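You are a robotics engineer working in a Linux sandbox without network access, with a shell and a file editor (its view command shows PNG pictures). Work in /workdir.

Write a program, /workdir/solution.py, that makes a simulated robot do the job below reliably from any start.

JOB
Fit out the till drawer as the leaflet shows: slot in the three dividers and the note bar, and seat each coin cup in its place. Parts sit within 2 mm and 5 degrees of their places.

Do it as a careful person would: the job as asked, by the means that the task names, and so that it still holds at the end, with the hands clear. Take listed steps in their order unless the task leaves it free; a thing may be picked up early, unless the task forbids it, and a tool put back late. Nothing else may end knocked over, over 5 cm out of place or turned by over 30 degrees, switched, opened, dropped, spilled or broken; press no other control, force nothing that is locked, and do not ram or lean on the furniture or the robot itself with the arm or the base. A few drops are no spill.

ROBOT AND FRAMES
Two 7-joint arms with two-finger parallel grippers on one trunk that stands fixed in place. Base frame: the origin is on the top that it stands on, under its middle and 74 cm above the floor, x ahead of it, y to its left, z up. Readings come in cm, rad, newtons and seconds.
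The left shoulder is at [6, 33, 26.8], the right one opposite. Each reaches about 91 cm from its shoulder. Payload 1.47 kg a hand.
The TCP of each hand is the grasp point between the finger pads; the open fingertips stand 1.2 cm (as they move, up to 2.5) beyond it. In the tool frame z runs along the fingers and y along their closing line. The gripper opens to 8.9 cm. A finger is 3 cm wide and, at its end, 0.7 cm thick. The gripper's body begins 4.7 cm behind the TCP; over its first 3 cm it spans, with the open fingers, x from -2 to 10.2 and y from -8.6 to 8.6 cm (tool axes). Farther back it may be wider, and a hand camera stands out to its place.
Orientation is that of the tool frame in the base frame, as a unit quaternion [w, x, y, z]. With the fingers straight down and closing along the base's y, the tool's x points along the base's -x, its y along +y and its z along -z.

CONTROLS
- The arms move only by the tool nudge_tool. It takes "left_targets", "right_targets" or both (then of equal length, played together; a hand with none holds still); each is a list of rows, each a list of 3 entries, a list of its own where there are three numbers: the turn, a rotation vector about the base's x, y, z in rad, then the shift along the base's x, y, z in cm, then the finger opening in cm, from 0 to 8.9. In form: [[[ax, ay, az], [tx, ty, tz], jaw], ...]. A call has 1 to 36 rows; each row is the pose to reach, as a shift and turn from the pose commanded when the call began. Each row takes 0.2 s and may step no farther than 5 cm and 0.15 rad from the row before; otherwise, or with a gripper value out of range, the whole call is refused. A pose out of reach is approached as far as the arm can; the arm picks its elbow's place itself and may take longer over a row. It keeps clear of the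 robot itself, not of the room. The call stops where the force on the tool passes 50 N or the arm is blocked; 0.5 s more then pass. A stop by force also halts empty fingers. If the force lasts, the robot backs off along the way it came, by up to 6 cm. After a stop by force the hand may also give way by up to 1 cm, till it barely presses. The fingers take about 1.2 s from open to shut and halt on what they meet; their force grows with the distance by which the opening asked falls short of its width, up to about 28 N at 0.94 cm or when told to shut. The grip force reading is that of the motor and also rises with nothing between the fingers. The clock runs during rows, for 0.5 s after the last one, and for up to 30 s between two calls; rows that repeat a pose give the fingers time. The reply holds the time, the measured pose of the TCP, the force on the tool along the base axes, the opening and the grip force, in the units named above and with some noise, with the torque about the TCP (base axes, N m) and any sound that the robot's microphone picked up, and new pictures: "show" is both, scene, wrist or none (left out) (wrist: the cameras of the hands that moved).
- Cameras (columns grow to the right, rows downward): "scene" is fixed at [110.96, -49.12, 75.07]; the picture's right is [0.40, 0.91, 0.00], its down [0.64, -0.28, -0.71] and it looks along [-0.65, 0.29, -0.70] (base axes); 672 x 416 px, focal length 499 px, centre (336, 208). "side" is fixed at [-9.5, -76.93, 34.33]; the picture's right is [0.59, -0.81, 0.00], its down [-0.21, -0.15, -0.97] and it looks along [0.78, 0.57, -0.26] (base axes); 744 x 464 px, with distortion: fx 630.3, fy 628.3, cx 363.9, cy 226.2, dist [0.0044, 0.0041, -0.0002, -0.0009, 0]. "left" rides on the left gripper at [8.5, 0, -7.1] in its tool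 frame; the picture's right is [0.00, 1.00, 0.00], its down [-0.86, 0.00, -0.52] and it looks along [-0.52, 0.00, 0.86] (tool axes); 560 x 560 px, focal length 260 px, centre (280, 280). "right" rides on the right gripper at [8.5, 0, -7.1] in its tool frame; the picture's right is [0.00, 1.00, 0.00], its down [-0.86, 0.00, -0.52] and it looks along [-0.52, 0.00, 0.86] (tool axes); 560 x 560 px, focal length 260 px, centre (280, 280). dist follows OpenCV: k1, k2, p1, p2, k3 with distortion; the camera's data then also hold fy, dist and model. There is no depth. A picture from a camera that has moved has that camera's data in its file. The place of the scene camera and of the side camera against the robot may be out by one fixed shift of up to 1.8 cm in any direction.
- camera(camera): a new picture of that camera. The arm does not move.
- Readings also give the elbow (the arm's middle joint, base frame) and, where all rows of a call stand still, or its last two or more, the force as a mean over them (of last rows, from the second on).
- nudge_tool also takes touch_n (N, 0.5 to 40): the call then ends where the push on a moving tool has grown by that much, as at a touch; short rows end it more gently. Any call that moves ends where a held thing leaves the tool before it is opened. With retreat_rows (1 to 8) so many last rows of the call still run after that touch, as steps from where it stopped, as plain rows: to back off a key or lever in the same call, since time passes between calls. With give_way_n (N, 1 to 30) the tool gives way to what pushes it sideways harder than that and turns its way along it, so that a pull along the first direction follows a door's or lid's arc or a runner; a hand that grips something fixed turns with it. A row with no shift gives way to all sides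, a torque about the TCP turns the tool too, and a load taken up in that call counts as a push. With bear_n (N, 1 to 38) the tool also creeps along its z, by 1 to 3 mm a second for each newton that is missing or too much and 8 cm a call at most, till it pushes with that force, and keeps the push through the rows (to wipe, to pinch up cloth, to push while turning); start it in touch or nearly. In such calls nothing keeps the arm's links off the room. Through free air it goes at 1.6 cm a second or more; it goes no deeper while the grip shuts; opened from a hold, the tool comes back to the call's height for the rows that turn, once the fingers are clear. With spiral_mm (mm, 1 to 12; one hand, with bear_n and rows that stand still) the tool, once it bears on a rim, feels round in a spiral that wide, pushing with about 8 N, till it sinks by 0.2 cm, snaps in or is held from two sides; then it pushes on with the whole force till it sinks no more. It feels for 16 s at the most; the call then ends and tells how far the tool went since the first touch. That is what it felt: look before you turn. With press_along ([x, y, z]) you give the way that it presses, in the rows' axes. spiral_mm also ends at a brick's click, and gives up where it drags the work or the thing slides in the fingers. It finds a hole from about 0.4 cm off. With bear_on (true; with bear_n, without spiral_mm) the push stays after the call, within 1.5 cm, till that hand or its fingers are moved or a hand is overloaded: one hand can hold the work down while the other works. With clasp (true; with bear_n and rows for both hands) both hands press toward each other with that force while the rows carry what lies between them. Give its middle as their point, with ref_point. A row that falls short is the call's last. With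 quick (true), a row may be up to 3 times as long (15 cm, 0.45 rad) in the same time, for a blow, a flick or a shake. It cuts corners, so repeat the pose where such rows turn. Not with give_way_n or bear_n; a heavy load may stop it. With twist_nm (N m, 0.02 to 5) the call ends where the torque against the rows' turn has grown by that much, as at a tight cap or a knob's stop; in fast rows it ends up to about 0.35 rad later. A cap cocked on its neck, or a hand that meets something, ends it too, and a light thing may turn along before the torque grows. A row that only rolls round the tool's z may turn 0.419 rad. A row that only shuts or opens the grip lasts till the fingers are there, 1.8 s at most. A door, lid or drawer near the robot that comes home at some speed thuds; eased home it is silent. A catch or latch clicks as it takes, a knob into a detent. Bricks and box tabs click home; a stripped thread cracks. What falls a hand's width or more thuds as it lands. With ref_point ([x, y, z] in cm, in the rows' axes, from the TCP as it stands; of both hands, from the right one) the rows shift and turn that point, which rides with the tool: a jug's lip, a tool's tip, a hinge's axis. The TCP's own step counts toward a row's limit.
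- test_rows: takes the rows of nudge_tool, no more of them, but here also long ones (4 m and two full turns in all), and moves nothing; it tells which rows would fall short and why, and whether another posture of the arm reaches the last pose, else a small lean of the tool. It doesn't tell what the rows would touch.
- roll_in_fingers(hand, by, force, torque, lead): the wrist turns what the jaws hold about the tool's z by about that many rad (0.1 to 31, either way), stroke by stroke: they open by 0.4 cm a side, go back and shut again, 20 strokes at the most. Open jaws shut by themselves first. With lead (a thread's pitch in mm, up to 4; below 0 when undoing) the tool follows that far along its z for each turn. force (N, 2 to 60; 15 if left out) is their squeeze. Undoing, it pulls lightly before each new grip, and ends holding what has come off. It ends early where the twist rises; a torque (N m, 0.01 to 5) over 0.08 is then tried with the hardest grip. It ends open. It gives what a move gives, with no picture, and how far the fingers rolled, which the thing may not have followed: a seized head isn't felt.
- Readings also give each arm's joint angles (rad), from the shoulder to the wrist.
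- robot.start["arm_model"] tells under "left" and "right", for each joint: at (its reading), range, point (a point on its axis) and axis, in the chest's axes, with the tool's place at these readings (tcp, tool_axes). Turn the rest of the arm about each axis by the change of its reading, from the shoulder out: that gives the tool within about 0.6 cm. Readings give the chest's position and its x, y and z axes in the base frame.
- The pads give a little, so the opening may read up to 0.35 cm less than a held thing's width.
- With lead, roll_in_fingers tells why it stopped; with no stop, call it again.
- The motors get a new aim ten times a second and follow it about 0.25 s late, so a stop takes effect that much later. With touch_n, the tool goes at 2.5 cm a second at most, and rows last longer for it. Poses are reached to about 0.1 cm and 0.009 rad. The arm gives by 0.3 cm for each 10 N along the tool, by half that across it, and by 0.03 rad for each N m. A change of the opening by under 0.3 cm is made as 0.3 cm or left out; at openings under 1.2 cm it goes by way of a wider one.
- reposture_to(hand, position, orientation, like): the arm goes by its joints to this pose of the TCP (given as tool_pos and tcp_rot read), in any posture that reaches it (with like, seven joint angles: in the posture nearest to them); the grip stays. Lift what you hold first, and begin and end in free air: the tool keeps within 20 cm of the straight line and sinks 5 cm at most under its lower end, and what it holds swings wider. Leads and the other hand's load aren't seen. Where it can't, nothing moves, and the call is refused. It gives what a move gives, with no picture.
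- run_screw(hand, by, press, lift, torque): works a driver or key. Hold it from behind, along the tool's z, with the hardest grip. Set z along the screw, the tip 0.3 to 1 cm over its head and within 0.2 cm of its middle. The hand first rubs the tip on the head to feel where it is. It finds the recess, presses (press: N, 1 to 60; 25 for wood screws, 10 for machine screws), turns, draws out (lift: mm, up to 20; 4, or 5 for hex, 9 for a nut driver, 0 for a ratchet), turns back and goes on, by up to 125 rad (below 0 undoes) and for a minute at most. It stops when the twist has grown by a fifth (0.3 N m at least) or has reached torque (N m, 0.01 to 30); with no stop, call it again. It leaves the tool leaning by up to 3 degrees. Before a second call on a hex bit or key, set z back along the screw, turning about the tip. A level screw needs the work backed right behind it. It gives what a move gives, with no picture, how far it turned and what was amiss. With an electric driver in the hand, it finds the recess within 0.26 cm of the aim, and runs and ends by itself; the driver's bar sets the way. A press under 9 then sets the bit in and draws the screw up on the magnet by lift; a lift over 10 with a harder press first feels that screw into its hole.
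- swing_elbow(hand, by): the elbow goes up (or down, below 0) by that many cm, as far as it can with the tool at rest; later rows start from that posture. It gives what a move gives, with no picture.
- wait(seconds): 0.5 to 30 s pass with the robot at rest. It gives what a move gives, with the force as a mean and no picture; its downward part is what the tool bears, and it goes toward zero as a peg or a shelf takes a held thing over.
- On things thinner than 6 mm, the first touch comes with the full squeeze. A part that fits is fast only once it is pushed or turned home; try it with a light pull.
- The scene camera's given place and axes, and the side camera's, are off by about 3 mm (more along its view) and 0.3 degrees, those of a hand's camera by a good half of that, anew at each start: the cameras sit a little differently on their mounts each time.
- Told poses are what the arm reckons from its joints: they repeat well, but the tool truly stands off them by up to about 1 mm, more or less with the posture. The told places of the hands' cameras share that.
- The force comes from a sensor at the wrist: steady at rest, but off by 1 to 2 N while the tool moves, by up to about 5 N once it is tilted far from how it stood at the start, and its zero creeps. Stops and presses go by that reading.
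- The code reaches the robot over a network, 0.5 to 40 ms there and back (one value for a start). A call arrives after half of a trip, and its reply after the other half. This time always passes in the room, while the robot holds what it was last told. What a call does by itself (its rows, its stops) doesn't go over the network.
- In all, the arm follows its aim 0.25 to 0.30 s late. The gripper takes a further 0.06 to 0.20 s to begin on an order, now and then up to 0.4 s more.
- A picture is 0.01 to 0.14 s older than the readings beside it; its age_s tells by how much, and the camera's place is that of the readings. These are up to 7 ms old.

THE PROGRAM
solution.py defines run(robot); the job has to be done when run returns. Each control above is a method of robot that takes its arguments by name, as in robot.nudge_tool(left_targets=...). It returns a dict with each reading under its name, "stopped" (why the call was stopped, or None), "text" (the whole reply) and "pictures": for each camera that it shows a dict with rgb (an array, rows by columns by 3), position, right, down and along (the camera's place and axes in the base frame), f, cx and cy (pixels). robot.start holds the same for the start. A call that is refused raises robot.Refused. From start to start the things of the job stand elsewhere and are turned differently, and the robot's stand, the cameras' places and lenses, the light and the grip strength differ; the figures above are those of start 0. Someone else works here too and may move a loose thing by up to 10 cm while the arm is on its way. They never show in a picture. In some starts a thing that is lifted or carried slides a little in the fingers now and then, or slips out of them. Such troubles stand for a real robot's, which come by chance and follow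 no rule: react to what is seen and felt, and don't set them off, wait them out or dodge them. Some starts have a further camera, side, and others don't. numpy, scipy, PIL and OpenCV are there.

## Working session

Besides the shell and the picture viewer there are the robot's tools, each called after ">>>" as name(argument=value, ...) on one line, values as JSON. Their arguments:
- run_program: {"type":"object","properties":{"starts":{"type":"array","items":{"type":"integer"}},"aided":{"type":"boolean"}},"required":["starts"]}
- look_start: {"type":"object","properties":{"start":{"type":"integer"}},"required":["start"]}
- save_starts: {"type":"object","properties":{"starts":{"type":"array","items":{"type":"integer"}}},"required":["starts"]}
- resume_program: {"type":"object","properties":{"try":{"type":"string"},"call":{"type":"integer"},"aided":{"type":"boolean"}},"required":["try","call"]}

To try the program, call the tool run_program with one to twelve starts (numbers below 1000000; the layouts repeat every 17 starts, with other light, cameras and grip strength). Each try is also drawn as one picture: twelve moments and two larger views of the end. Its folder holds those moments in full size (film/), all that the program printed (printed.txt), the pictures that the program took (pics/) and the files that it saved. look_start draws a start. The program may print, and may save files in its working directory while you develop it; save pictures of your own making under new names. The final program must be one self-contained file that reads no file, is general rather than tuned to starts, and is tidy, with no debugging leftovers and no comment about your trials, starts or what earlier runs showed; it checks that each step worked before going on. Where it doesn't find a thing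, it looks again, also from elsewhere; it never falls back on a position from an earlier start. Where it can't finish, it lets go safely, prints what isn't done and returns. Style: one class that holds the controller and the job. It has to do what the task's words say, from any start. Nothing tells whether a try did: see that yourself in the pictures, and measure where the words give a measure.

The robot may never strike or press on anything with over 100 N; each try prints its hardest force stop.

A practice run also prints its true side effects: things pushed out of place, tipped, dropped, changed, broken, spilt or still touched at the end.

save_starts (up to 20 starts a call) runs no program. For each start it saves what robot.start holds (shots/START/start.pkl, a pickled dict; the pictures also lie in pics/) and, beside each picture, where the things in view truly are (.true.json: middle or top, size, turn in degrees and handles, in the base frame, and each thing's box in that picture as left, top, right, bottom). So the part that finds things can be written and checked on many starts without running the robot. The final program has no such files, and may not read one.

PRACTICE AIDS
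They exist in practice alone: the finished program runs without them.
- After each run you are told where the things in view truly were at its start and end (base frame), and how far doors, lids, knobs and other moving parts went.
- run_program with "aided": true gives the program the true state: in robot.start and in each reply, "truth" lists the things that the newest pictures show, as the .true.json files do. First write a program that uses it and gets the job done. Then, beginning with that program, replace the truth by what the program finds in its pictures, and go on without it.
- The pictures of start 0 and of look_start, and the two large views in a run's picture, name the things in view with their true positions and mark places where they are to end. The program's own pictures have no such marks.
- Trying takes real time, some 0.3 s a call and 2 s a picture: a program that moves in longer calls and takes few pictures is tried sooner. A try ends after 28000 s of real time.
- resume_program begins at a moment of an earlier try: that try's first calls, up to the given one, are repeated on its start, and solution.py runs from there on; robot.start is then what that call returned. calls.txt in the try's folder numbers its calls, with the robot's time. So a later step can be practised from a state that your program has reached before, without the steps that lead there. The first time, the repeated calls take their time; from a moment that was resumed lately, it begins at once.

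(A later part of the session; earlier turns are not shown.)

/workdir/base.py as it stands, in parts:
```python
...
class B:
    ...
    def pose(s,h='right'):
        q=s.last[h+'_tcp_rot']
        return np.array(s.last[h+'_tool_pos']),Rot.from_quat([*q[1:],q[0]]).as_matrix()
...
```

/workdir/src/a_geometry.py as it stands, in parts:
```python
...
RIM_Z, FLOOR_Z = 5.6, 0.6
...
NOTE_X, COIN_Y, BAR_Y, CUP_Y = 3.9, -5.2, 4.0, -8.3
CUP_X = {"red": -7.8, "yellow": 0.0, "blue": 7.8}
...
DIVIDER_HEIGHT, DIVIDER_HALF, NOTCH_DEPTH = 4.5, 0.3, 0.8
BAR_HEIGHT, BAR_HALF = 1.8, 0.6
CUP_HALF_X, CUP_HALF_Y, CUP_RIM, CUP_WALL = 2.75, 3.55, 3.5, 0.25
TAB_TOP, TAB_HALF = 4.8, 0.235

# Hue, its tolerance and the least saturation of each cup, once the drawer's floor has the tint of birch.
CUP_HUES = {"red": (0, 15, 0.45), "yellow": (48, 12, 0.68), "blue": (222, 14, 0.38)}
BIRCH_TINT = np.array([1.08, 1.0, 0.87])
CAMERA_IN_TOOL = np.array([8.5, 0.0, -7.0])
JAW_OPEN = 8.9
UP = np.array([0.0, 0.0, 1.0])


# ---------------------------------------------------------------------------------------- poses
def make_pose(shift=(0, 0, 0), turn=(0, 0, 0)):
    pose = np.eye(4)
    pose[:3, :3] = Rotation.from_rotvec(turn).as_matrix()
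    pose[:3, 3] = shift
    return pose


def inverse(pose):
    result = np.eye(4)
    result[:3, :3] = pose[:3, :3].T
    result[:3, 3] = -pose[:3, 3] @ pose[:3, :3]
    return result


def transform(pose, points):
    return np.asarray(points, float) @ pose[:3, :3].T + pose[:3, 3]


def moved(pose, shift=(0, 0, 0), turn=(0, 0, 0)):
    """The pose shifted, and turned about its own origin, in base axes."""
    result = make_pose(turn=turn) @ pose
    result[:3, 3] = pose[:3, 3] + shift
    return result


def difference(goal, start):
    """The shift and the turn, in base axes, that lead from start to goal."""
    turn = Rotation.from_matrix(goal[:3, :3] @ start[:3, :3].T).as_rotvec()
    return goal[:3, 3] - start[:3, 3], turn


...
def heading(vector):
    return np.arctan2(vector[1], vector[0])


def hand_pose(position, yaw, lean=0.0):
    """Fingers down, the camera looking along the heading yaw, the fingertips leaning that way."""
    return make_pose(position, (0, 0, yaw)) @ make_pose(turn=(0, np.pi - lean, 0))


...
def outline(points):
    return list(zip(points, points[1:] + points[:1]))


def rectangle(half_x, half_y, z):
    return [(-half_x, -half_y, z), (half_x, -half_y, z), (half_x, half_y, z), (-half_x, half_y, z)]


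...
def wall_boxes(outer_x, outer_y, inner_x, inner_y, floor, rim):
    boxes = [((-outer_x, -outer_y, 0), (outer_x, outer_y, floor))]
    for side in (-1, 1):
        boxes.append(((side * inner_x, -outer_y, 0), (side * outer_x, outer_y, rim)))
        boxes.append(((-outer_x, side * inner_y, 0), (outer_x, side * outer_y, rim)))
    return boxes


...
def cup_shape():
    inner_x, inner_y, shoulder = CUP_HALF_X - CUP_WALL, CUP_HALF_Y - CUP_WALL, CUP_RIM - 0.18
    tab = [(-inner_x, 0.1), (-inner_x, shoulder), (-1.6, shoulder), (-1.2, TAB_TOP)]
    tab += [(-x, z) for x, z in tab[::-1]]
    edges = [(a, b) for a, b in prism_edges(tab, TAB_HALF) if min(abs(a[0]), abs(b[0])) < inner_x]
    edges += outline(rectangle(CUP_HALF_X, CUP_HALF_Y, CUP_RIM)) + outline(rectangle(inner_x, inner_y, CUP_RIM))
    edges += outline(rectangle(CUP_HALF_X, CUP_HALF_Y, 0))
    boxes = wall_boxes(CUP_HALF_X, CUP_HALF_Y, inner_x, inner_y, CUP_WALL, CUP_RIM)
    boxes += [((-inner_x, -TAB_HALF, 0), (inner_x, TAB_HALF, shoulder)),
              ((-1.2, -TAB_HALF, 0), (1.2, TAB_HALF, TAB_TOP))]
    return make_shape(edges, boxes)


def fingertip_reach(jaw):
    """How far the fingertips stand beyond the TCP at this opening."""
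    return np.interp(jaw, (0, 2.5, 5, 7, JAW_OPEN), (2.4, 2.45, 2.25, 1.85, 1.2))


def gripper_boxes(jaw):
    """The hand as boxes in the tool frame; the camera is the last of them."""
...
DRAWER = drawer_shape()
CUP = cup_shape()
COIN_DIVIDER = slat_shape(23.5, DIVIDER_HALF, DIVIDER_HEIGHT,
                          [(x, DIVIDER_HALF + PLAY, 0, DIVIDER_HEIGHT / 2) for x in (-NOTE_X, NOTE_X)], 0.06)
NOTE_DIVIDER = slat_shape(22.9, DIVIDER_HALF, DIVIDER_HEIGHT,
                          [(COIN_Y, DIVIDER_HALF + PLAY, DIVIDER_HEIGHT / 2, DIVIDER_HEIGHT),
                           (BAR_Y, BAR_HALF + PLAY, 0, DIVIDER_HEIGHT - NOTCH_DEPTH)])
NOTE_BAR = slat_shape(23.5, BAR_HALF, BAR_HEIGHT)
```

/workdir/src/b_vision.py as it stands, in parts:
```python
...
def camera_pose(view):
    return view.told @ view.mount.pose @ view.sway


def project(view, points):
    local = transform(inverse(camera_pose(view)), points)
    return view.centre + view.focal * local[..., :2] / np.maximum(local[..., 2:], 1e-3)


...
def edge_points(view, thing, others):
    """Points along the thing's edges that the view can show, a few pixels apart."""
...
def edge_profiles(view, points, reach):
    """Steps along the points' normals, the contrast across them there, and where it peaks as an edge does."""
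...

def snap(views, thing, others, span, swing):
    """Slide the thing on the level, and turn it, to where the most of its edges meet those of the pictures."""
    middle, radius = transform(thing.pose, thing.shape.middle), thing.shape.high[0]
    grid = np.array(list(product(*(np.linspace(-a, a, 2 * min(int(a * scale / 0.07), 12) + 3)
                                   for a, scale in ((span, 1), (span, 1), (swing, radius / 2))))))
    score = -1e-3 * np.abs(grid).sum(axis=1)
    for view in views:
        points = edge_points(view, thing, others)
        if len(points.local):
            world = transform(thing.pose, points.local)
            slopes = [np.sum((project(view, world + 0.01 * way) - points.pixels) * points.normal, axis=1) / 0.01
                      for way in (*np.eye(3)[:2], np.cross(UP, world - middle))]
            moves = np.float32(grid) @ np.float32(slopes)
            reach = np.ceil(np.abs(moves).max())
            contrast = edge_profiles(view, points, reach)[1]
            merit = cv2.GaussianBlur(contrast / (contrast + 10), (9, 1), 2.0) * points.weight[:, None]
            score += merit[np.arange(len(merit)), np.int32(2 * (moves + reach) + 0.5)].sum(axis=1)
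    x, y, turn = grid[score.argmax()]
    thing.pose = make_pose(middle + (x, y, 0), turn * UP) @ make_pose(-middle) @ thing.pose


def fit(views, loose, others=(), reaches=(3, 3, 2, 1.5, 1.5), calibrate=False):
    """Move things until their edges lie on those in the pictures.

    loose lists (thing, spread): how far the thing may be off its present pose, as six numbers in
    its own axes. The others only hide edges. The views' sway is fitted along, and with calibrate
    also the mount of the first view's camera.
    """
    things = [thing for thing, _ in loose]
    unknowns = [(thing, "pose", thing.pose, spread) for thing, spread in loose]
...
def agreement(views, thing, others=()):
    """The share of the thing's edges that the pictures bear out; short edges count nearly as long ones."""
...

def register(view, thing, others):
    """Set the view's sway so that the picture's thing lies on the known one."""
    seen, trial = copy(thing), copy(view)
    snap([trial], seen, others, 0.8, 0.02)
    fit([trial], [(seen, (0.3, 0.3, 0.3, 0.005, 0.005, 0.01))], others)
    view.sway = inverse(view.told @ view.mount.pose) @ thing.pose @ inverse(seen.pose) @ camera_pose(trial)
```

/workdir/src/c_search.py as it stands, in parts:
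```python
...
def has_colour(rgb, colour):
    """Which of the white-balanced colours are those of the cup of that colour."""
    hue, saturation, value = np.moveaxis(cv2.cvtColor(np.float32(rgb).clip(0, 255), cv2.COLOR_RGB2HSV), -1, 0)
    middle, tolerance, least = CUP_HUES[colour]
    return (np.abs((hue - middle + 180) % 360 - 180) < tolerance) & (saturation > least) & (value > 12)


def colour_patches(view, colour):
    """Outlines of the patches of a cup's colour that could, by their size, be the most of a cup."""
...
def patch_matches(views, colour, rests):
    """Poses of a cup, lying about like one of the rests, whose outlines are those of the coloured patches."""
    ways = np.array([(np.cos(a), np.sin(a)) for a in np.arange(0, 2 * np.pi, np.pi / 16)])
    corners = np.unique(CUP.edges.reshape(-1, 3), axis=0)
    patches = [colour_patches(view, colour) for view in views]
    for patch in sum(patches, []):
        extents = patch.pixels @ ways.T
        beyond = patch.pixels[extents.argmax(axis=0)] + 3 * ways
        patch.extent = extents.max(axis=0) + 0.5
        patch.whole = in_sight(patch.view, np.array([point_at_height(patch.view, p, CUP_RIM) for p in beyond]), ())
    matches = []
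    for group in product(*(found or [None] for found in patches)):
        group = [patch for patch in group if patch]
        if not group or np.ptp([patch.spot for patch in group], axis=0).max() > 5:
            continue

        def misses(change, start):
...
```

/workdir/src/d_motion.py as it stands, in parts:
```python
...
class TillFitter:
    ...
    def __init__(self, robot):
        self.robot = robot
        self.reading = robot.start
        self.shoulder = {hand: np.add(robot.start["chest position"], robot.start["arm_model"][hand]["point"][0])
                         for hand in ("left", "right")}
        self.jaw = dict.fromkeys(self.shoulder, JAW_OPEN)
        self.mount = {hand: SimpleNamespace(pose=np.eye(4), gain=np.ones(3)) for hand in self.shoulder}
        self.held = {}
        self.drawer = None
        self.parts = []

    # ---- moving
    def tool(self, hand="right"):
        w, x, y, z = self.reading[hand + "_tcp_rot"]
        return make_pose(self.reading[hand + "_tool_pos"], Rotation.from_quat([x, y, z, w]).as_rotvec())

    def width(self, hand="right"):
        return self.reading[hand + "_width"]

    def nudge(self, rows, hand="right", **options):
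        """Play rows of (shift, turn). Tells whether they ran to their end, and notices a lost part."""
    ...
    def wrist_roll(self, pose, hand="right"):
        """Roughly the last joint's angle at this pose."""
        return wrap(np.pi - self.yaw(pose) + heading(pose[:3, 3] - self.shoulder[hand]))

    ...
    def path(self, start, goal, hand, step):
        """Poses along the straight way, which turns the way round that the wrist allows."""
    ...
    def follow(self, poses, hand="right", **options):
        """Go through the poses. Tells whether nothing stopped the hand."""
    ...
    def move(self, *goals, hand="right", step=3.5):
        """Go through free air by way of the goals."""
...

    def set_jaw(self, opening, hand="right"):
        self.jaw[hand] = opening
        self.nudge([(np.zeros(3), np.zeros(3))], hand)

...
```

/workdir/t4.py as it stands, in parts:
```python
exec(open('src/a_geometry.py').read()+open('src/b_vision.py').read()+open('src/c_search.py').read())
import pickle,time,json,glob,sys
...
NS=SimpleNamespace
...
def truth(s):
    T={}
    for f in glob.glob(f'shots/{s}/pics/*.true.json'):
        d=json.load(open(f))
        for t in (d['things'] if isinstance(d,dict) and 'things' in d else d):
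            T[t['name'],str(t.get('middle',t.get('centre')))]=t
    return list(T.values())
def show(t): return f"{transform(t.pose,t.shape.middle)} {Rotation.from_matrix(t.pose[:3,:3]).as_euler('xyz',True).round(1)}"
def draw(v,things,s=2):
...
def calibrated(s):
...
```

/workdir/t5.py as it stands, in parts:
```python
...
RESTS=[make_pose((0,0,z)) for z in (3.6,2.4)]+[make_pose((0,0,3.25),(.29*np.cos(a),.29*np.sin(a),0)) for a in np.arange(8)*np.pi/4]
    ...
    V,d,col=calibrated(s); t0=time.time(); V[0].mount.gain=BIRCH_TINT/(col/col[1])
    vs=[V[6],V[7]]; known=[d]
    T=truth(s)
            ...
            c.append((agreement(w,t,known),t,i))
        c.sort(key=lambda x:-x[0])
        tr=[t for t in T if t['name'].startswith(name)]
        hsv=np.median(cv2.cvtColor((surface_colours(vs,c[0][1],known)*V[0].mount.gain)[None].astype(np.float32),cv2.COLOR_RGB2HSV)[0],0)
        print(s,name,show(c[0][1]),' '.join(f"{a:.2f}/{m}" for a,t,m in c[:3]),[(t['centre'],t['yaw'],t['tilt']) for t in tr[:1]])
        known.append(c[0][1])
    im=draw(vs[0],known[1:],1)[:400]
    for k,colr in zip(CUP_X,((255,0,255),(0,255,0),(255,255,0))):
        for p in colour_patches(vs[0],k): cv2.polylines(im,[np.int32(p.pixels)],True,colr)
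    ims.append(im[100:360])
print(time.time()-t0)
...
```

```bash
cd /workdir; python - <<'E'
s=open('src/a_geometry.py').read()
s=s.replace("CUP_HALF_X, CUP_HALF_Y, CUP_RIM, CUP_WALL = 2.75, 3.55, 3.5, 0.25","CUP_HALF_X, CUP_HALF_Y, CUP_RIM, CUP_WALL, CUP_TAPER = 2.72, 3.52, 3.4, 0.27, 0.08")
s=s.replace("CUP_RIM - 0.18","CUP_RIM - 0.08")
s=s.replace('''    edges += outline(rectangle(CUP_HALF_X, CUP_HALF_Y, 0))
    boxes = wall_boxes(CUP_HALF_X, CUP_HALF_Y, inner_x, inner_y, CUP_WALL, CUP_RIM)
''','''    edges += outline(rectangle(CUP_HALF_X - CUP_TAPER, CUP_HALF_Y - CUP_TAPER, 0))
    boxes = wall_boxes(CUP_HALF_X - CUP_TAPER, CUP_HALF_Y - CUP_TAPER, inner_x, inner_y, CUP_WALL, CUP_RIM)
''')
open('src/a_geometry.py','w').write(s)
s=open('t5.py').read()
s=s.replace("vs=[V[6],V[7]]","vs=[V[6],V[7]]")
s=s.replace("print(s,name,show(c[0][1]),","print(s,name,(transform(c[0][1].pose,CUP.middle)-(tr[0]['centre'] if tr else 0)).round(1),round(np.degrees(np.arccos(c[0][1].pose[2,2]))),").replace("[(t['centre'],t['yaw'],t['tilt']) for t in tr[:1]]","[t['tilt'] for t in tr[:1]]")
open('t5.py','w').write(s)
E
python t5.py 12 2>&1 | cut -c1-220 | paste - - -
```

```text
1 red [0.  0.1 0. ] 1 0.95/7 0.95/8 0.95/0 [0]	1 yellow [-0.  0.  0.] 16 0.97/2 0.96/6 0.78/0 [17]	1 blue [-0.  0. -0.] 1 0.95/2 0.93/8 0.87/5 [0]
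2 red [-0.1 -0.2 -0. ] 0 0.96/2 0.94/4 0.84/9 [0]	2 yellow [ 0.  -0.2 -0.1] 15 0.80/0 0.72/4 0.62/7 [15]	2 blue [ 0.  -0.1 -0.1] 2 0.86/3 0.55/1 0.53/2 [0]
3 red [-0.1  0.2 -0.1] 18 0.94/0 0.93/2 0.89/1 [18]	3 yellow [-0.2 -0.3 -0.9] 5 0.68/0 0.62/4 0.59/1 [0]	3 blue [-0.   0.1 -0.3] 14 0.85/3 0.78/4 0.60/0 [15]
5 red [-0.1  0.  -0. ] 0 0.98/1 0.98/9 0.96/0 [0]	5 yellow [-0.  -0.  -0.3] 5 0.56/4 0.56/2 0.51/0 [0]	5 blue [-0.   0.1  0.1] 1 0.97/1 0.69/3 0.68/2 [0]
7 red [ 0.   0.  -0.1] 1 0.95/0 0.95/1 0.95/7 [0]	7 yellow [ 0.4  0.1 -0.4] 15 0.68/6 0.67/5 0.61/2 [0]	7 blue [ 0.1  0.1 -0.1] 1 0.99/3 0.98/2 0.98/5 [0]
10 red [-0.1 -0.1 -0.1] 17 0.91/0 0.75/3 0.43/1 [18]	10 yellow [-0.  -0.1 -0.1] 19 0.72/0 0.59/1 0.52/2 [15]	10 blue [-0.3 -0.2 -0. ] 18 0.66/5 0.61/1 0.59/2 [0]
11 red [ 0.   0.1 -0.1] 14 0.92/5 0.92/1 0.80/3 [14]	11 yellow [ 0.  -0.  -0.1] 15 0.94/3 0.93/0 0.60/1 [16]	11 blue [ 0.   0.1 -0.1] 1 0.97/2 0.97/4 0.97/5 [0]
12 red [-0. -0. -0.] 0 0.96/5 0.95/0 0.95/3 [0]	12 yellow [ 0.1 -0.  -0.2] 6 0.64/9 0.58/5 0.57/1 [0]	12 blue [-0.  -0.1 -0. ] 1 0.98/3 0.98/1 0.74/2 [0]
14 red [-0.1  0.  -0. ] 4 0.82/5 0.80/3 0.70/1 [0]	14 yellow [ 0.   0.2 -0. ] 22 0.68/0 0.37/1 0.34/3 [17]	14 blue [-0.1  0.1  0. ] 0 0.99/3 0.62/8 0.62/2 [0]
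15 red [0.1 0.  0. ] 22 0.88/0 0.64/1 0.48/2 [21]	15 yellow [ 0.   0.1 -0.2] 7 0.72/6 0.54/4 0.52/5 [0]	15 blue [-0.   0.1  0. ] 0 0.96/2 0.96/3 0.65/4 [0]
16 red [ 0.  0. -0.] 1 0.97/1 0.90/4 0.84/5 [0]	16 yellow [ 0.   0.  -0.2] 8 0.72/5 0.61/4 0.57/3 [0]	16 blue [ 0.1 -0.  -0.1] 0 0.97/3 0.97/2 0.97/4 [0]
25 red [ 73.7 -15.2   3.5] 1 0.97/5 0.93/6 0.92/0 []	25 yellow [ 67.2 -36.2   3.3] 7 0.58/4 0.58/9 0.55/8 []	25 blue [ 72.6 -27.4   3.6] 1 0.96/2 0.82/4 0.61/0 []
3.5340750217437744		
```

```bash
cd /workdir; cat > t6.py <<'E'
exec(open('t4.py').read())
ims=[]
for s in (3,5,7,12,16,10):
    V,d,col=calibrated(s); V[0].mount.gain=BIRCH_TINT/(col/col[1])
    t=[t for t in truth(s) if t['name'].startswith('yellow' if s!=10 else 'blue')][0]
    c=NS(shape=CUP,pose=make_pose((*t['centre'][:2],1.2),np.radians(t['yaw']+90)*UP),ground=0)
    row=[]
    for v in V[6:8]:
        im=draw(v,[c],2)
        for p in colour_patches(v,t['name'].split()[0]): cv2.polylines(im,[np.int32(p.pixels*2)],True,(255,0,255))
        u=(project(v,t['centre'])*2).astype(int).clip(140,980); row.append(im[u[1]-140:u[1]+140,u[0]-140:u[0]+140])
    ims.append(np.vstack(row))
    v=V[6]; h=cv2.cvtColor((v.rgb*v.mount.gain).astype(np.float32),cv2.COLOR_RGB2HSV)
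    b=[t for t in truth(s) if 'cup' in t['name'] and ('board' in t['name'] or 'tray' in t['name'])]
    m=(h[...,0]>20)&(h[...,0]<60)&(h[...,1]>.4); H,_,_=np.histogram2d(h[m][:,0],h[m][:,1],[np.arange(24,53,4),np.arange(.4,1.01,.1)]); 
    if s in(3,7): print(H.astype(int))
cv2.imwrite('v/b.png',np.hstack(ims))
E
python t6.py
```

```text
[[   76   716    56     0     0     0]
 [ 2042  9203    39     0     1     0]
 [10331  3035   147   270     6     0]
 [  420    89   130   138   100   574]
 [  135   421   486   337   665  1182]
 [  119   356   481   102   144    31]
 [   29    77    14     0     0     0]]
[[ 105  718   52    0    0    0]
 [ 925 8274   31    0    0    7]
 [4846 5314  112    8    0    3]
 [ 112  140  118  125  431  369]
 [  83  258  611  460  504 1924]
 [ 112  246  633   56   55   30]
 [   0    0    0    0    0    0]]
```

View /workdir/v/b.png

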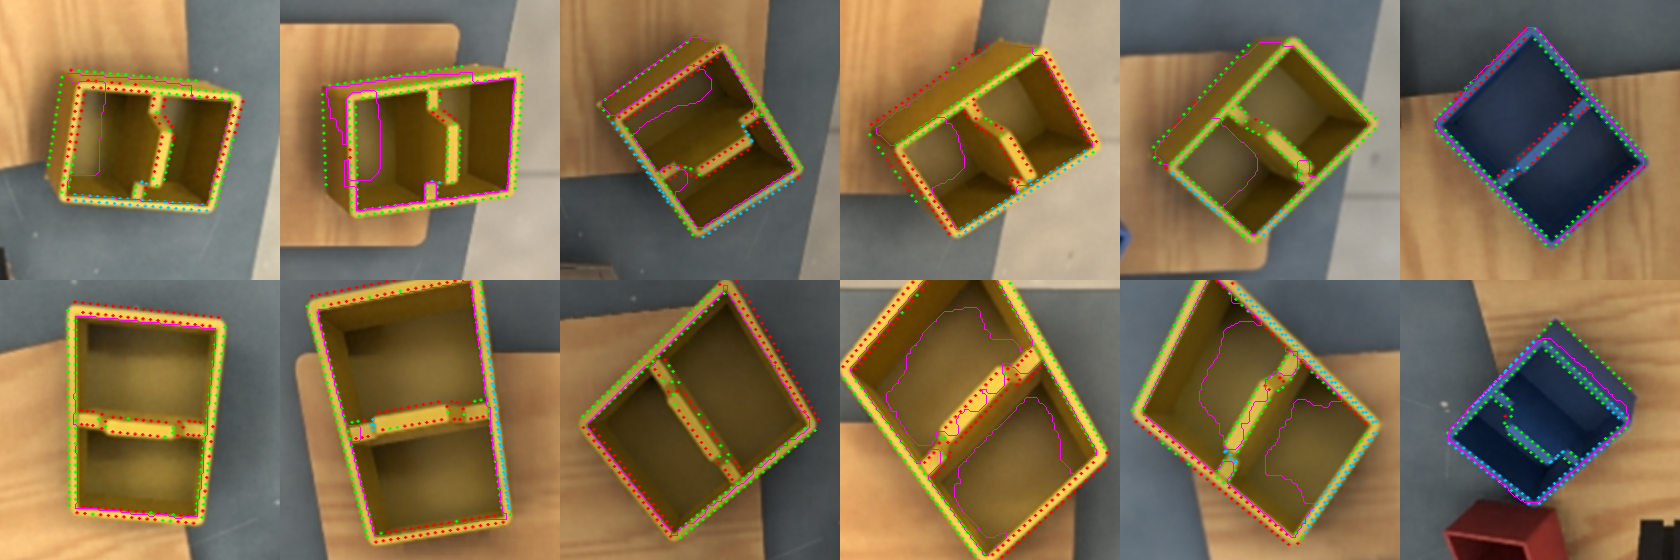

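```bash
cd /workdir; python - <<'E'
s=open('src/a_geometry.py').read()
s=s.replace('''{"red": (0, 15, 0.45), "yellow": (48, 12, 0.68), "blue": (222, 14, 0.38)}''','''{"red": (0, 20, 0.4), "yellow": (50, 21, 0.46), "blue": (224, 32, 0.34)}''')
s=s.replace("# Hue, its tolerance and the least saturation of each cup, once the drawer's floor has the tint of birch.","# Each cup's hue, its tolerance at full saturation and the least saturation, once birch has its own tint.")
open('src/a_geometry.py','w').write(s)
s=open('src/c_search.py').read()
s=s.replace("- 180) < tolerance) &","- 180) < tolerance * saturation) &")
s=s.replace("extents.max(axis=0) + 0.5","extents.max(axis=0) + 1")
open('src/c_search.py','w').write(s)
s=open('t5.py').read()
s=s.replace("[:10]","[:6]")
s=s.replace("        c.sort(key=lambda x:-x[0])\n","""        c.sort(key=lambda x:-x[0])
        b=c[0][1].pose; rim=transform(b,(0,0,CUP_RIM))
        for i,r in enumerate(RESTS):
            p=r@make_pose(-CUP.middle,heading(b[:3,0])*UP); p=moved(p,(rim-transform(p,(0,0,CUP_RIM)))*(1,1,0))
            t=NS(shape=CUP,pose=p,ground=0); w=[copy(v) for v in vs]
            snap(w,t,known,.5,.1); fit(w,[(t,[.3,.3,.2,.05,.05,.05])],known)
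            c.append((agreement(w,t,known),t,10+i))
        c.sort(key=lambda x:-x[0])
""")
open('t5.py','w').write(s)
E
python t5.py 12 2>&1 | cut -c1-220 | paste - - -
```

```text
1 red [0.  0.1 0.1] 1 0.94/0 0.93/10 0.79/5 [0]	1 yellow [-0.   0.   0.1] 16 0.96/0 0.96/12 0.96/2 [17]	1 blue [-0.  0. -0.] 1 0.95/1 0.95/10 0.90/4 [0]
2 red [-0.1 -0.2  0. ] 0 0.96/10 0.96/1 0.95/3 [0]	2 yellow [ 0.  -0.1  0.1] 15 0.95/18 0.94/1 0.94/3 [15]	2 blue [ 0.  -0.1  0.1] 1 0.97/10 0.97/5 0.97/2 [0]
3 red [-0.1  0.2 -0.1] 18 0.95/0 0.95/16 0.88/3 [18]	3 yellow [-0.   0.1  0. ] 0 0.99/5 0.99/10 0.99/0 [0]	3 blue [-0.1  0.1 -0.1] 15 0.92/3 0.91/14 0.90/1 [15]
5 red [-0.1  0.   0. ] 0 0.98/10 0.98/2 0.97/0 [0]	5 yellow [-0.   0.1  0.1] 0 0.99/0 0.99/10 0.99/2 [0]	5 blue [-0.   0.1  0. ] 1 0.98/4 0.98/1 0.98/5 [0]
7 red [ 0.  -0.  -0.1] 1 0.96/0 0.95/10 0.75/4 [0]	7 yellow [0.1 0.1 0. ] 0 0.99/0 0.98/1 0.98/10 [0]	7 blue [ 0.1  0.  -0. ] 1 0.98/1 0.98/10 0.98/4 [0]
10 red [-0.1 -0.1 -0. ] 17 0.92/0 0.91/14 0.76/1 [18]	10 yellow [ 0. -0.  0.] 15 0.96/18 0.95/0 0.84/19 [15]	10 blue [-0. -0.  0.] 1 0.98/10 0.98/2 0.67/13 [0]
11 red [ 0.   0.1 -0.1] 14 0.93/5 0.92/14 0.92/1 [14]	11 yellow [ 0. -0. -0.] 15 0.93/1 0.93/18 0.93/0 [16]	11 blue [ 0.   0.1 -0. ] 1 0.97/2 0.97/4 0.97/10 [0]
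12 red [-0. -0.  0.] 0 0.96/2 0.96/4 0.95/10 [0]	12 yellow [ 0.  -0.1  0.1] 1 0.97/1 0.96/0 0.96/10 [0]	12 blue [ 0.  -0.1  0. ] 0 0.98/0 0.98/3 0.98/10 [0]
14 red [-0.1  0.2 -0. ] 1 0.97/10 0.96/0 0.81/2 [0]	14 yellow [0.  0.2 0.1] 18 0.92/0 0.92/19 0.59/18 [17]	14 blue [-0.1  0.   0. ] 0 0.99/2 0.99/5 0.99/10 [0]
15 red [ 0.1  0.1 -0.1] 19 0.87/16 0.86/0 0.83/1 [21]	15 yellow [-0.1  0.1  0. ] 1 0.97/0 0.97/2 0.97/10 [0]	15 blue [-0.   0.1  0. ] 0 0.96/4 0.96/2 0.96/10 [0]
16 red [ 0.  0. -0.] 1 0.97/1 0.97/0 0.97/10 [0]	16 yellow [-0.  -0.1 -0.1] 1 0.98/2 0.98/1 0.98/3 [0]	16 blue [ 0.1 -0.  -0.1] 0 0.97/3 0.97/2 0.97/10 [0]
25 red [ 73.7 -15.2   3.5] 2 0.96/3 0.94/10 0.92/0 []	25 yellow [ 67.2 -36.    3.6] 0 0.87/0 0.87/10 0.87/1 []	25 blue [ 72.6 -27.4   3.6] 1 0.95/0 0.95/10 0.95/5 []
3.7106783390045166		
```

```bash
cd /workdir
python - <<'E'
s=open('src/b_vision.py').read()
old=s[s.index('def snap('):s.index('def fit(')]
new='''def level_moves(span, swing):
    """The ways in which a thing slides and turns on the level, as shifts and turns."""
    return np.array([(span, 0, 0, 0, 0, 0), (0, span, 0, 0, 0, 0), (0, 0, 0, 0, 0, swing)], float)


def snap(views, thing, others, moves):
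    """Move the thing, by up to each of three moves, to where the most of its edges meet those of the pictures."""
    middle = transform(thing.pose, thing.shape.middle)
    sizes = np.linalg.norm(moves * np.repeat([1, thing.shape.high[0] / 2], 3), axis=1)
    grid = np.array(list(product(*(np.linspace(-1, 1, 2 * min(int(size / 0.07), 12) + 3) for size in sizes))))
    score = -1e-3 * np.abs(grid).sum(axis=1)
    for view in views:
        points = edge_points(view, thing, others)
        if len(points.local):
            world = transform(thing.pose, points.local)
            ways = [0.01 * (move[:3] + np.cross(move[3:], world - middle)) for move in moves]
            slopes = [np.sum((project(view, world + way) - points.pixels) * points.normal, axis=1) for way in ways]
            steps = np.float32(grid) @ np.float32(slopes) * 100
            reach = np.ceil(np.abs(steps).max())
            contrast = edge_profiles(view, points, reach)[1]
            merit = cv2.GaussianBlur(contrast / (contrast + 10), (9, 1), 2.0) * points.weight[:, None]
            score += merit[np.arange(len(merit)), np.int32(2 * (steps + reach) + 0.5)].sum(axis=1)
    best = grid[score.argmax()] @ moves
    thing.pose = moved(turned(thing.pose, middle, best[3:]), best[:3])


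'''
s=s.replace(old,new)
old=s[s.index('def register('):]
new='''def best_match(views, thing, others, poses, moves, spread):
    """Fit the thing from each of the poses. Gives the best agreement and the pose that has it."""
    others, best = [other for other in others if other is not thing], (0.0, thing.pose)
    for pose in poses:
        trial, trial_views = copy(thing), [copy(view) for view in views]
        trial.pose = pose
        snap(trial_views, trial, others, moves)
        fit(trial_views, [(trial, spread)], others)
        best = max(best, (agreement(trial_views, trial, others), trial.pose), key=lambda match: match[0])
    return best


def register(view, thing, others):
    """Set the view's sway so that the picture's thing lies on the known one. Gives their agreement."""
    starts = [moved(thing.pose, rise * UP) for rise in (0, -0.35, 0.35)]
    rigid = copy(view)
    rigid.slack = 1e-3
    score, seen = best_match([rigid], thing, others, starts, level_moves(0.9, 0.02), np.repeat([0.3, 0.008], 3))
    view.sway = inverse(view.told @ view.mount.pose) @ thing.pose @ inverse(seen) @ camera_pose(view)
    return score


'''
s=s.replace(old,new)
open('src/b_vision.py','w').write(s)

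s=open('src/a_geometry.py').read()
s=s.replace('''def difference(goal, start):''','''def turned(pose, point, turn):
    """The pose turned about a point, in base axes."""
    return make_pose(point, turn) @ make_pose(-np.asarray(point, float)) @ pose


def backed(pose, distance):
    """A tool's pose drawn back along its fingers."""
    return pose @ make_pose((0, 0, -distance))


def difference(goal, start):''')
s=s.replace('''def hand_pose(position''','''def direction(yaw):
    return np.array([np.cos(yaw), np.sin(yaw), 0.0])


def hand_pose(position''')
s=s.replace('''TAB_TOP, TAB_HALF = 4.8, 0.235
''','''TAB_TOP, TAB_HALF = 4.8, 0.235
RACK_TOP, SLOT_FLOOR, BAR_REST, BOARD_TOP = 1.8, 0.6, 2.6, 1.2
''')
s=s.replace('''JAW_OPEN = 8.9
''','''JAW_OPEN = 8.9
PAD_IN_TOOL, FLANGE_IN_TOOL = 1.2, -24.7
CLEAR_Z = 7.2
''')
s+='''def make_part(name, shape, places, rests, colour=None):
    """A part of the job. places are its right poses in the drawer, rests the ways it stands when loose."""
    return SimpleNamespace(name=name, shape=shape, places=places, rests=rests, colour=colour,
                           pose=np.eye(4), known=False, ground=0.0, seat=None)


def make_parts():
    """The parts in the order of the leaflet."""
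    def either_way(position, yaw):
        return [make_pose(position, (yaw + turn) * UP) for turn in (0, np.pi)]

    in_slot, on_rests = [make_pose(SLOT_FLOOR * UP)], [make_pose(BAR_REST * UP)]
    standing = [make_pose((CUP.middle[2] + ground) * UP) for ground in (BOARD_TOP, 0)]
    leaning = [make_pose((CUP.middle[2] + 0.7 * BOARD_TOP) * UP, 0.29 * direction(yaw))
               for yaw in np.arange(8) * np.pi / 4]
    note_places = [make_pose((x, 0, FLOOR_Z), np.pi / 2 * UP) for x in (-NOTE_X, NOTE_X)]
    bar_z = FLOOR_Z + DIVIDER_HEIGHT - NOTCH_DEPTH
    return [make_part("coin divider", COIN_DIVIDER, either_way((0, COIN_Y, FLOOR_Z), 0), in_slot),
            make_part("first note divider", NOTE_DIVIDER, note_places, in_slot),
            make_part("second note divider", NOTE_DIVIDER, note_places, in_slot),
            make_part("note bar", NOTE_BAR, either_way((0, BAR_Y, bar_z), 0), on_rests),
            *(make_part(colour + " cup", CUP, either_way((x, CUP_Y, FLOOR_Z), np.pi / 2), standing + leaning, colour)
              for colour, x in CUP_X.items())]


def middle_of(thing):
    return transform(thing.pose, thing.shape.middle)


def apart(shape, pose, other):
    """How far the shape's corners move at the most from one pose to the other."""
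    return np.linalg.norm(transform(pose, shape.corners) - transform(other, shape.corners), axis=1).max()


def make_grasp(pad, yaw, lean, width, opening, cost):
    """A way to hold a part: the tool's pose in the part's frame, with the pads' middle at pad."""
    return SimpleNamespace(tool=backed(hand_pose(pad, yaw, lean), PAD_IN_TOOL), width=width, opening=opening, cost=cost)


def upright_grasps(shape):
    """The ways to hold a shape from above so that it can go into the drawer."""
    if shape is CUP:
        return [make_grasp((np.cos(yaw) * np.sign(lean) * shift, 0, CUP_RIM + 0.1 + shift), yaw, lean,
                           2 * TAB_HALF, 1.9, 4 * abs(lean) + shift)
                for yaw, lean, shift in product((0, np.pi), np.arange(-8, 9) / 10, (0, 0.4))]
    z = 1.0 if shape is NOTE_BAR else shape.high[2] - 1.5
    return [make_grasp((x, 0, z), yaw, lean, 2 * shape.high[1], 2 * shape.high[1] + 1.8, 0.4 * abs(x) + 6 * abs(lean))
            for x, yaw, lean in product((0, -1.2, 1.2, -2.4, 2.4, -4, 4), (0, np.pi), np.arange(-3, 4) / 10)]


def hand_clears(pose, jaw, things, floor):
    """Whether the hand at this pose and opening is clear of the things and above the floor."""
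    boxes = gripper_boxes(jaw)
    corners = np.concatenate([list(product(*box.T)) for box in boxes])
    dots = transform(inverse(pose), np.concatenate([transform(t.pose, t.shape.dots) for t in things]))[:, None]
    inside = np.all((dots > boxes[:, 0] - 0.12) & (dots < boxes[:, 1] + 0.12), axis=2)
    return not inside.any() and transform(pose, corners)[:, 2].min() > floor


'''
open('src/a_geometry.py','w').write(s)

s=open('src/d_motion.py').read()
s=s.replace('''        self.drawer = None
        self.parts = []
''','''        self.drawer = make_part("drawer", DRAWER, [], [np.eye(4)])
        self.parts = make_parts()
        self.lookout_views = {}
''')
old=s[s.index('    def set_jaw'):]
new='''    def travel(self, goal, hand="right"):
        """Go to the goal high enough for the hand and its load to pass over everything."""
        start = self.tool(hand)
        height = max(pose[2, 3] + max(CLEAR_Z - self.lowest(pose, hand), 0) for pose in (start, goal))
        above = [moved(pose, (height - pose[2, 3]) * UP) for pose in (start, goal)]
        if min(self.lowest(pose, hand) for pose in (start, goal)) > CLEAR_Z + 2:
            above = []
        self.move(*above, goal, hand=hand)

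    def lowest(self, pose, hand):
        """The height of the lowest point of the hand and its load at this pose."""
        low = (pose @ (0, 0, fingertip_reach(self.width(hand)), 1))[2] - 1.5
        if hand in self.held:
            hold = self.held[hand]
            low = min(low, transform(pose @ hold.grip, hold.part.shape.corners)[:, 2].min())
        return low

    def settle(self, goal, lever):
        """Come closely to the goal; a turn counts by the lever. The joints stick, so always arrive the same way."""
        outward = direction(heading(goal[:3, 3] - self.shoulder["right"]))
        detour = moved(goal, 0.5 * UP + 0.3 * np.cross(UP, outward), 0.025 * UP)
        for _ in range(5):
            self.follow(self.path(self.tool(), detour, "right", 2.0) + [detour, goal, goal])
            shift, turn = difference(goal, self.tool())
            if np.linalg.norm(shift[:2]) < 0.02 and abs(turn[2]) * lever < 0.025:
                break

    def feel_to(self, goal, force, step=0.4, hand="right"):
        """Go to the goal slowly, stopping at a touch. Gives how far the hand is still from it."""
        poses = self.path(self.tool(hand), goal, hand, step)
        self.follow(poses + poses[-1:], hand, touch_n=force)
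        return np.linalg.norm(difference(goal, self.tool(hand))[0])

    def set_jaw(self, opening, hand="right"):
        self.jaw[hand] = opening
        self.nudge([(np.zeros(3), np.zeros(3))], hand)

    def awkwardness(self, pose, hand="right"):
        """Zero at a pose that the arm takes with ease, growing to one at its limits."""
        x, y, along = transform(inverse(backed(pose, -FLANGE_IN_TOOL)), self.shoulder[hand])
        stretch = np.hypot(along, np.hypot(x, y) - 7.6)
        return max(0, (stretch - 57) / 6.5, (17 - stretch) / 6, (abs(self.wrist_roll(pose, hand)) - 2.0) / 0.75)

    def reachable(self, *goals, hand="right"):
        poses = [self.tool(hand)]
        for goal in goals:
            poses += self.path(poses[-1], goal, hand, 100)[::-6][::-1]
        rows = [[turn.tolist(), shift.tolist(), self.jaw[hand]]
                for shift, turn in (difference(pose, poses[0]) for pose in poses[1:])]
        return "every row is in reach" in self.robot.test_rows(**{hand + "_targets": rows})["text"]

    def make_ready(self):
        """Lift both hands, park the left one and give the right arm a posture that suits the whole table."""
        for hand, height in (("left", 35), ("right", 30)):
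            self.move(moved(self.tool(hand), max(height - self.tool(hand)[2, 3], 0.5) * UP), hand=hand)
            self.jaw[hand] = 0
        self.park_left()
        self.reading = self.robot.reposture_to(hand="right", position=[48, -25, 28], orientation=[0, 1, 0, 0],
                                               like=[0, 0, 0, 1.7, 0, 1.4, 0])
        self.set_jaw(0)

    def park_left(self):
        self.move(hand_pose((34, 12, 36), 0), hand="left")

'''
s=s.replace(old,new)
open('src/d_motion.py','w').write(s)
E
grep -n "reposture" runs/004_start1/solution.py | head -3; grep -n "reposture" -A2 runs/004_start1/solution.py | head; cat runs/004_start1/calls.txt | head -12 | cut -c1-200
```

```text
513:    f.reading=robot.reposture_to(hand='right',position=home[:3,3].tolist(),orientation=np.roll(q,1).tolist(),like=[0,0,0,1.7,0,1.4,0])
513:    f.reading=robot.reposture_to(hand='right',position=home[:3,3].tolist(),orientation=np.roll(q,1).tolist(),like=[0,0,0,1.7,0,1.4,0])
514-    f.set_jaw(0)
515-    for c,y,l in (((66,-18,32),180,0),((55,-7,26),270,0),((55,-28,26),90,0),((28,-31,26),90,0),((38,-21,25),180,0),((72,-22,26),180,0),((82,-22,26),180,-.25),((74,-33,26),90,0)):
1 2.5 s nudge_tool
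2 3.5 s nudge_tool
3 7.0 s reposture_to
4 8.9 s nudge_tool
5 10.7 s nudge_tool
6 10.7 s camera
7 14.2 s nudge_tool
8 14.2 s camera
9 19.2 s nudge_tool
10 20.6 s nudge_tool
11 20.7 s camera
12 23.1 s nudge_tool
```

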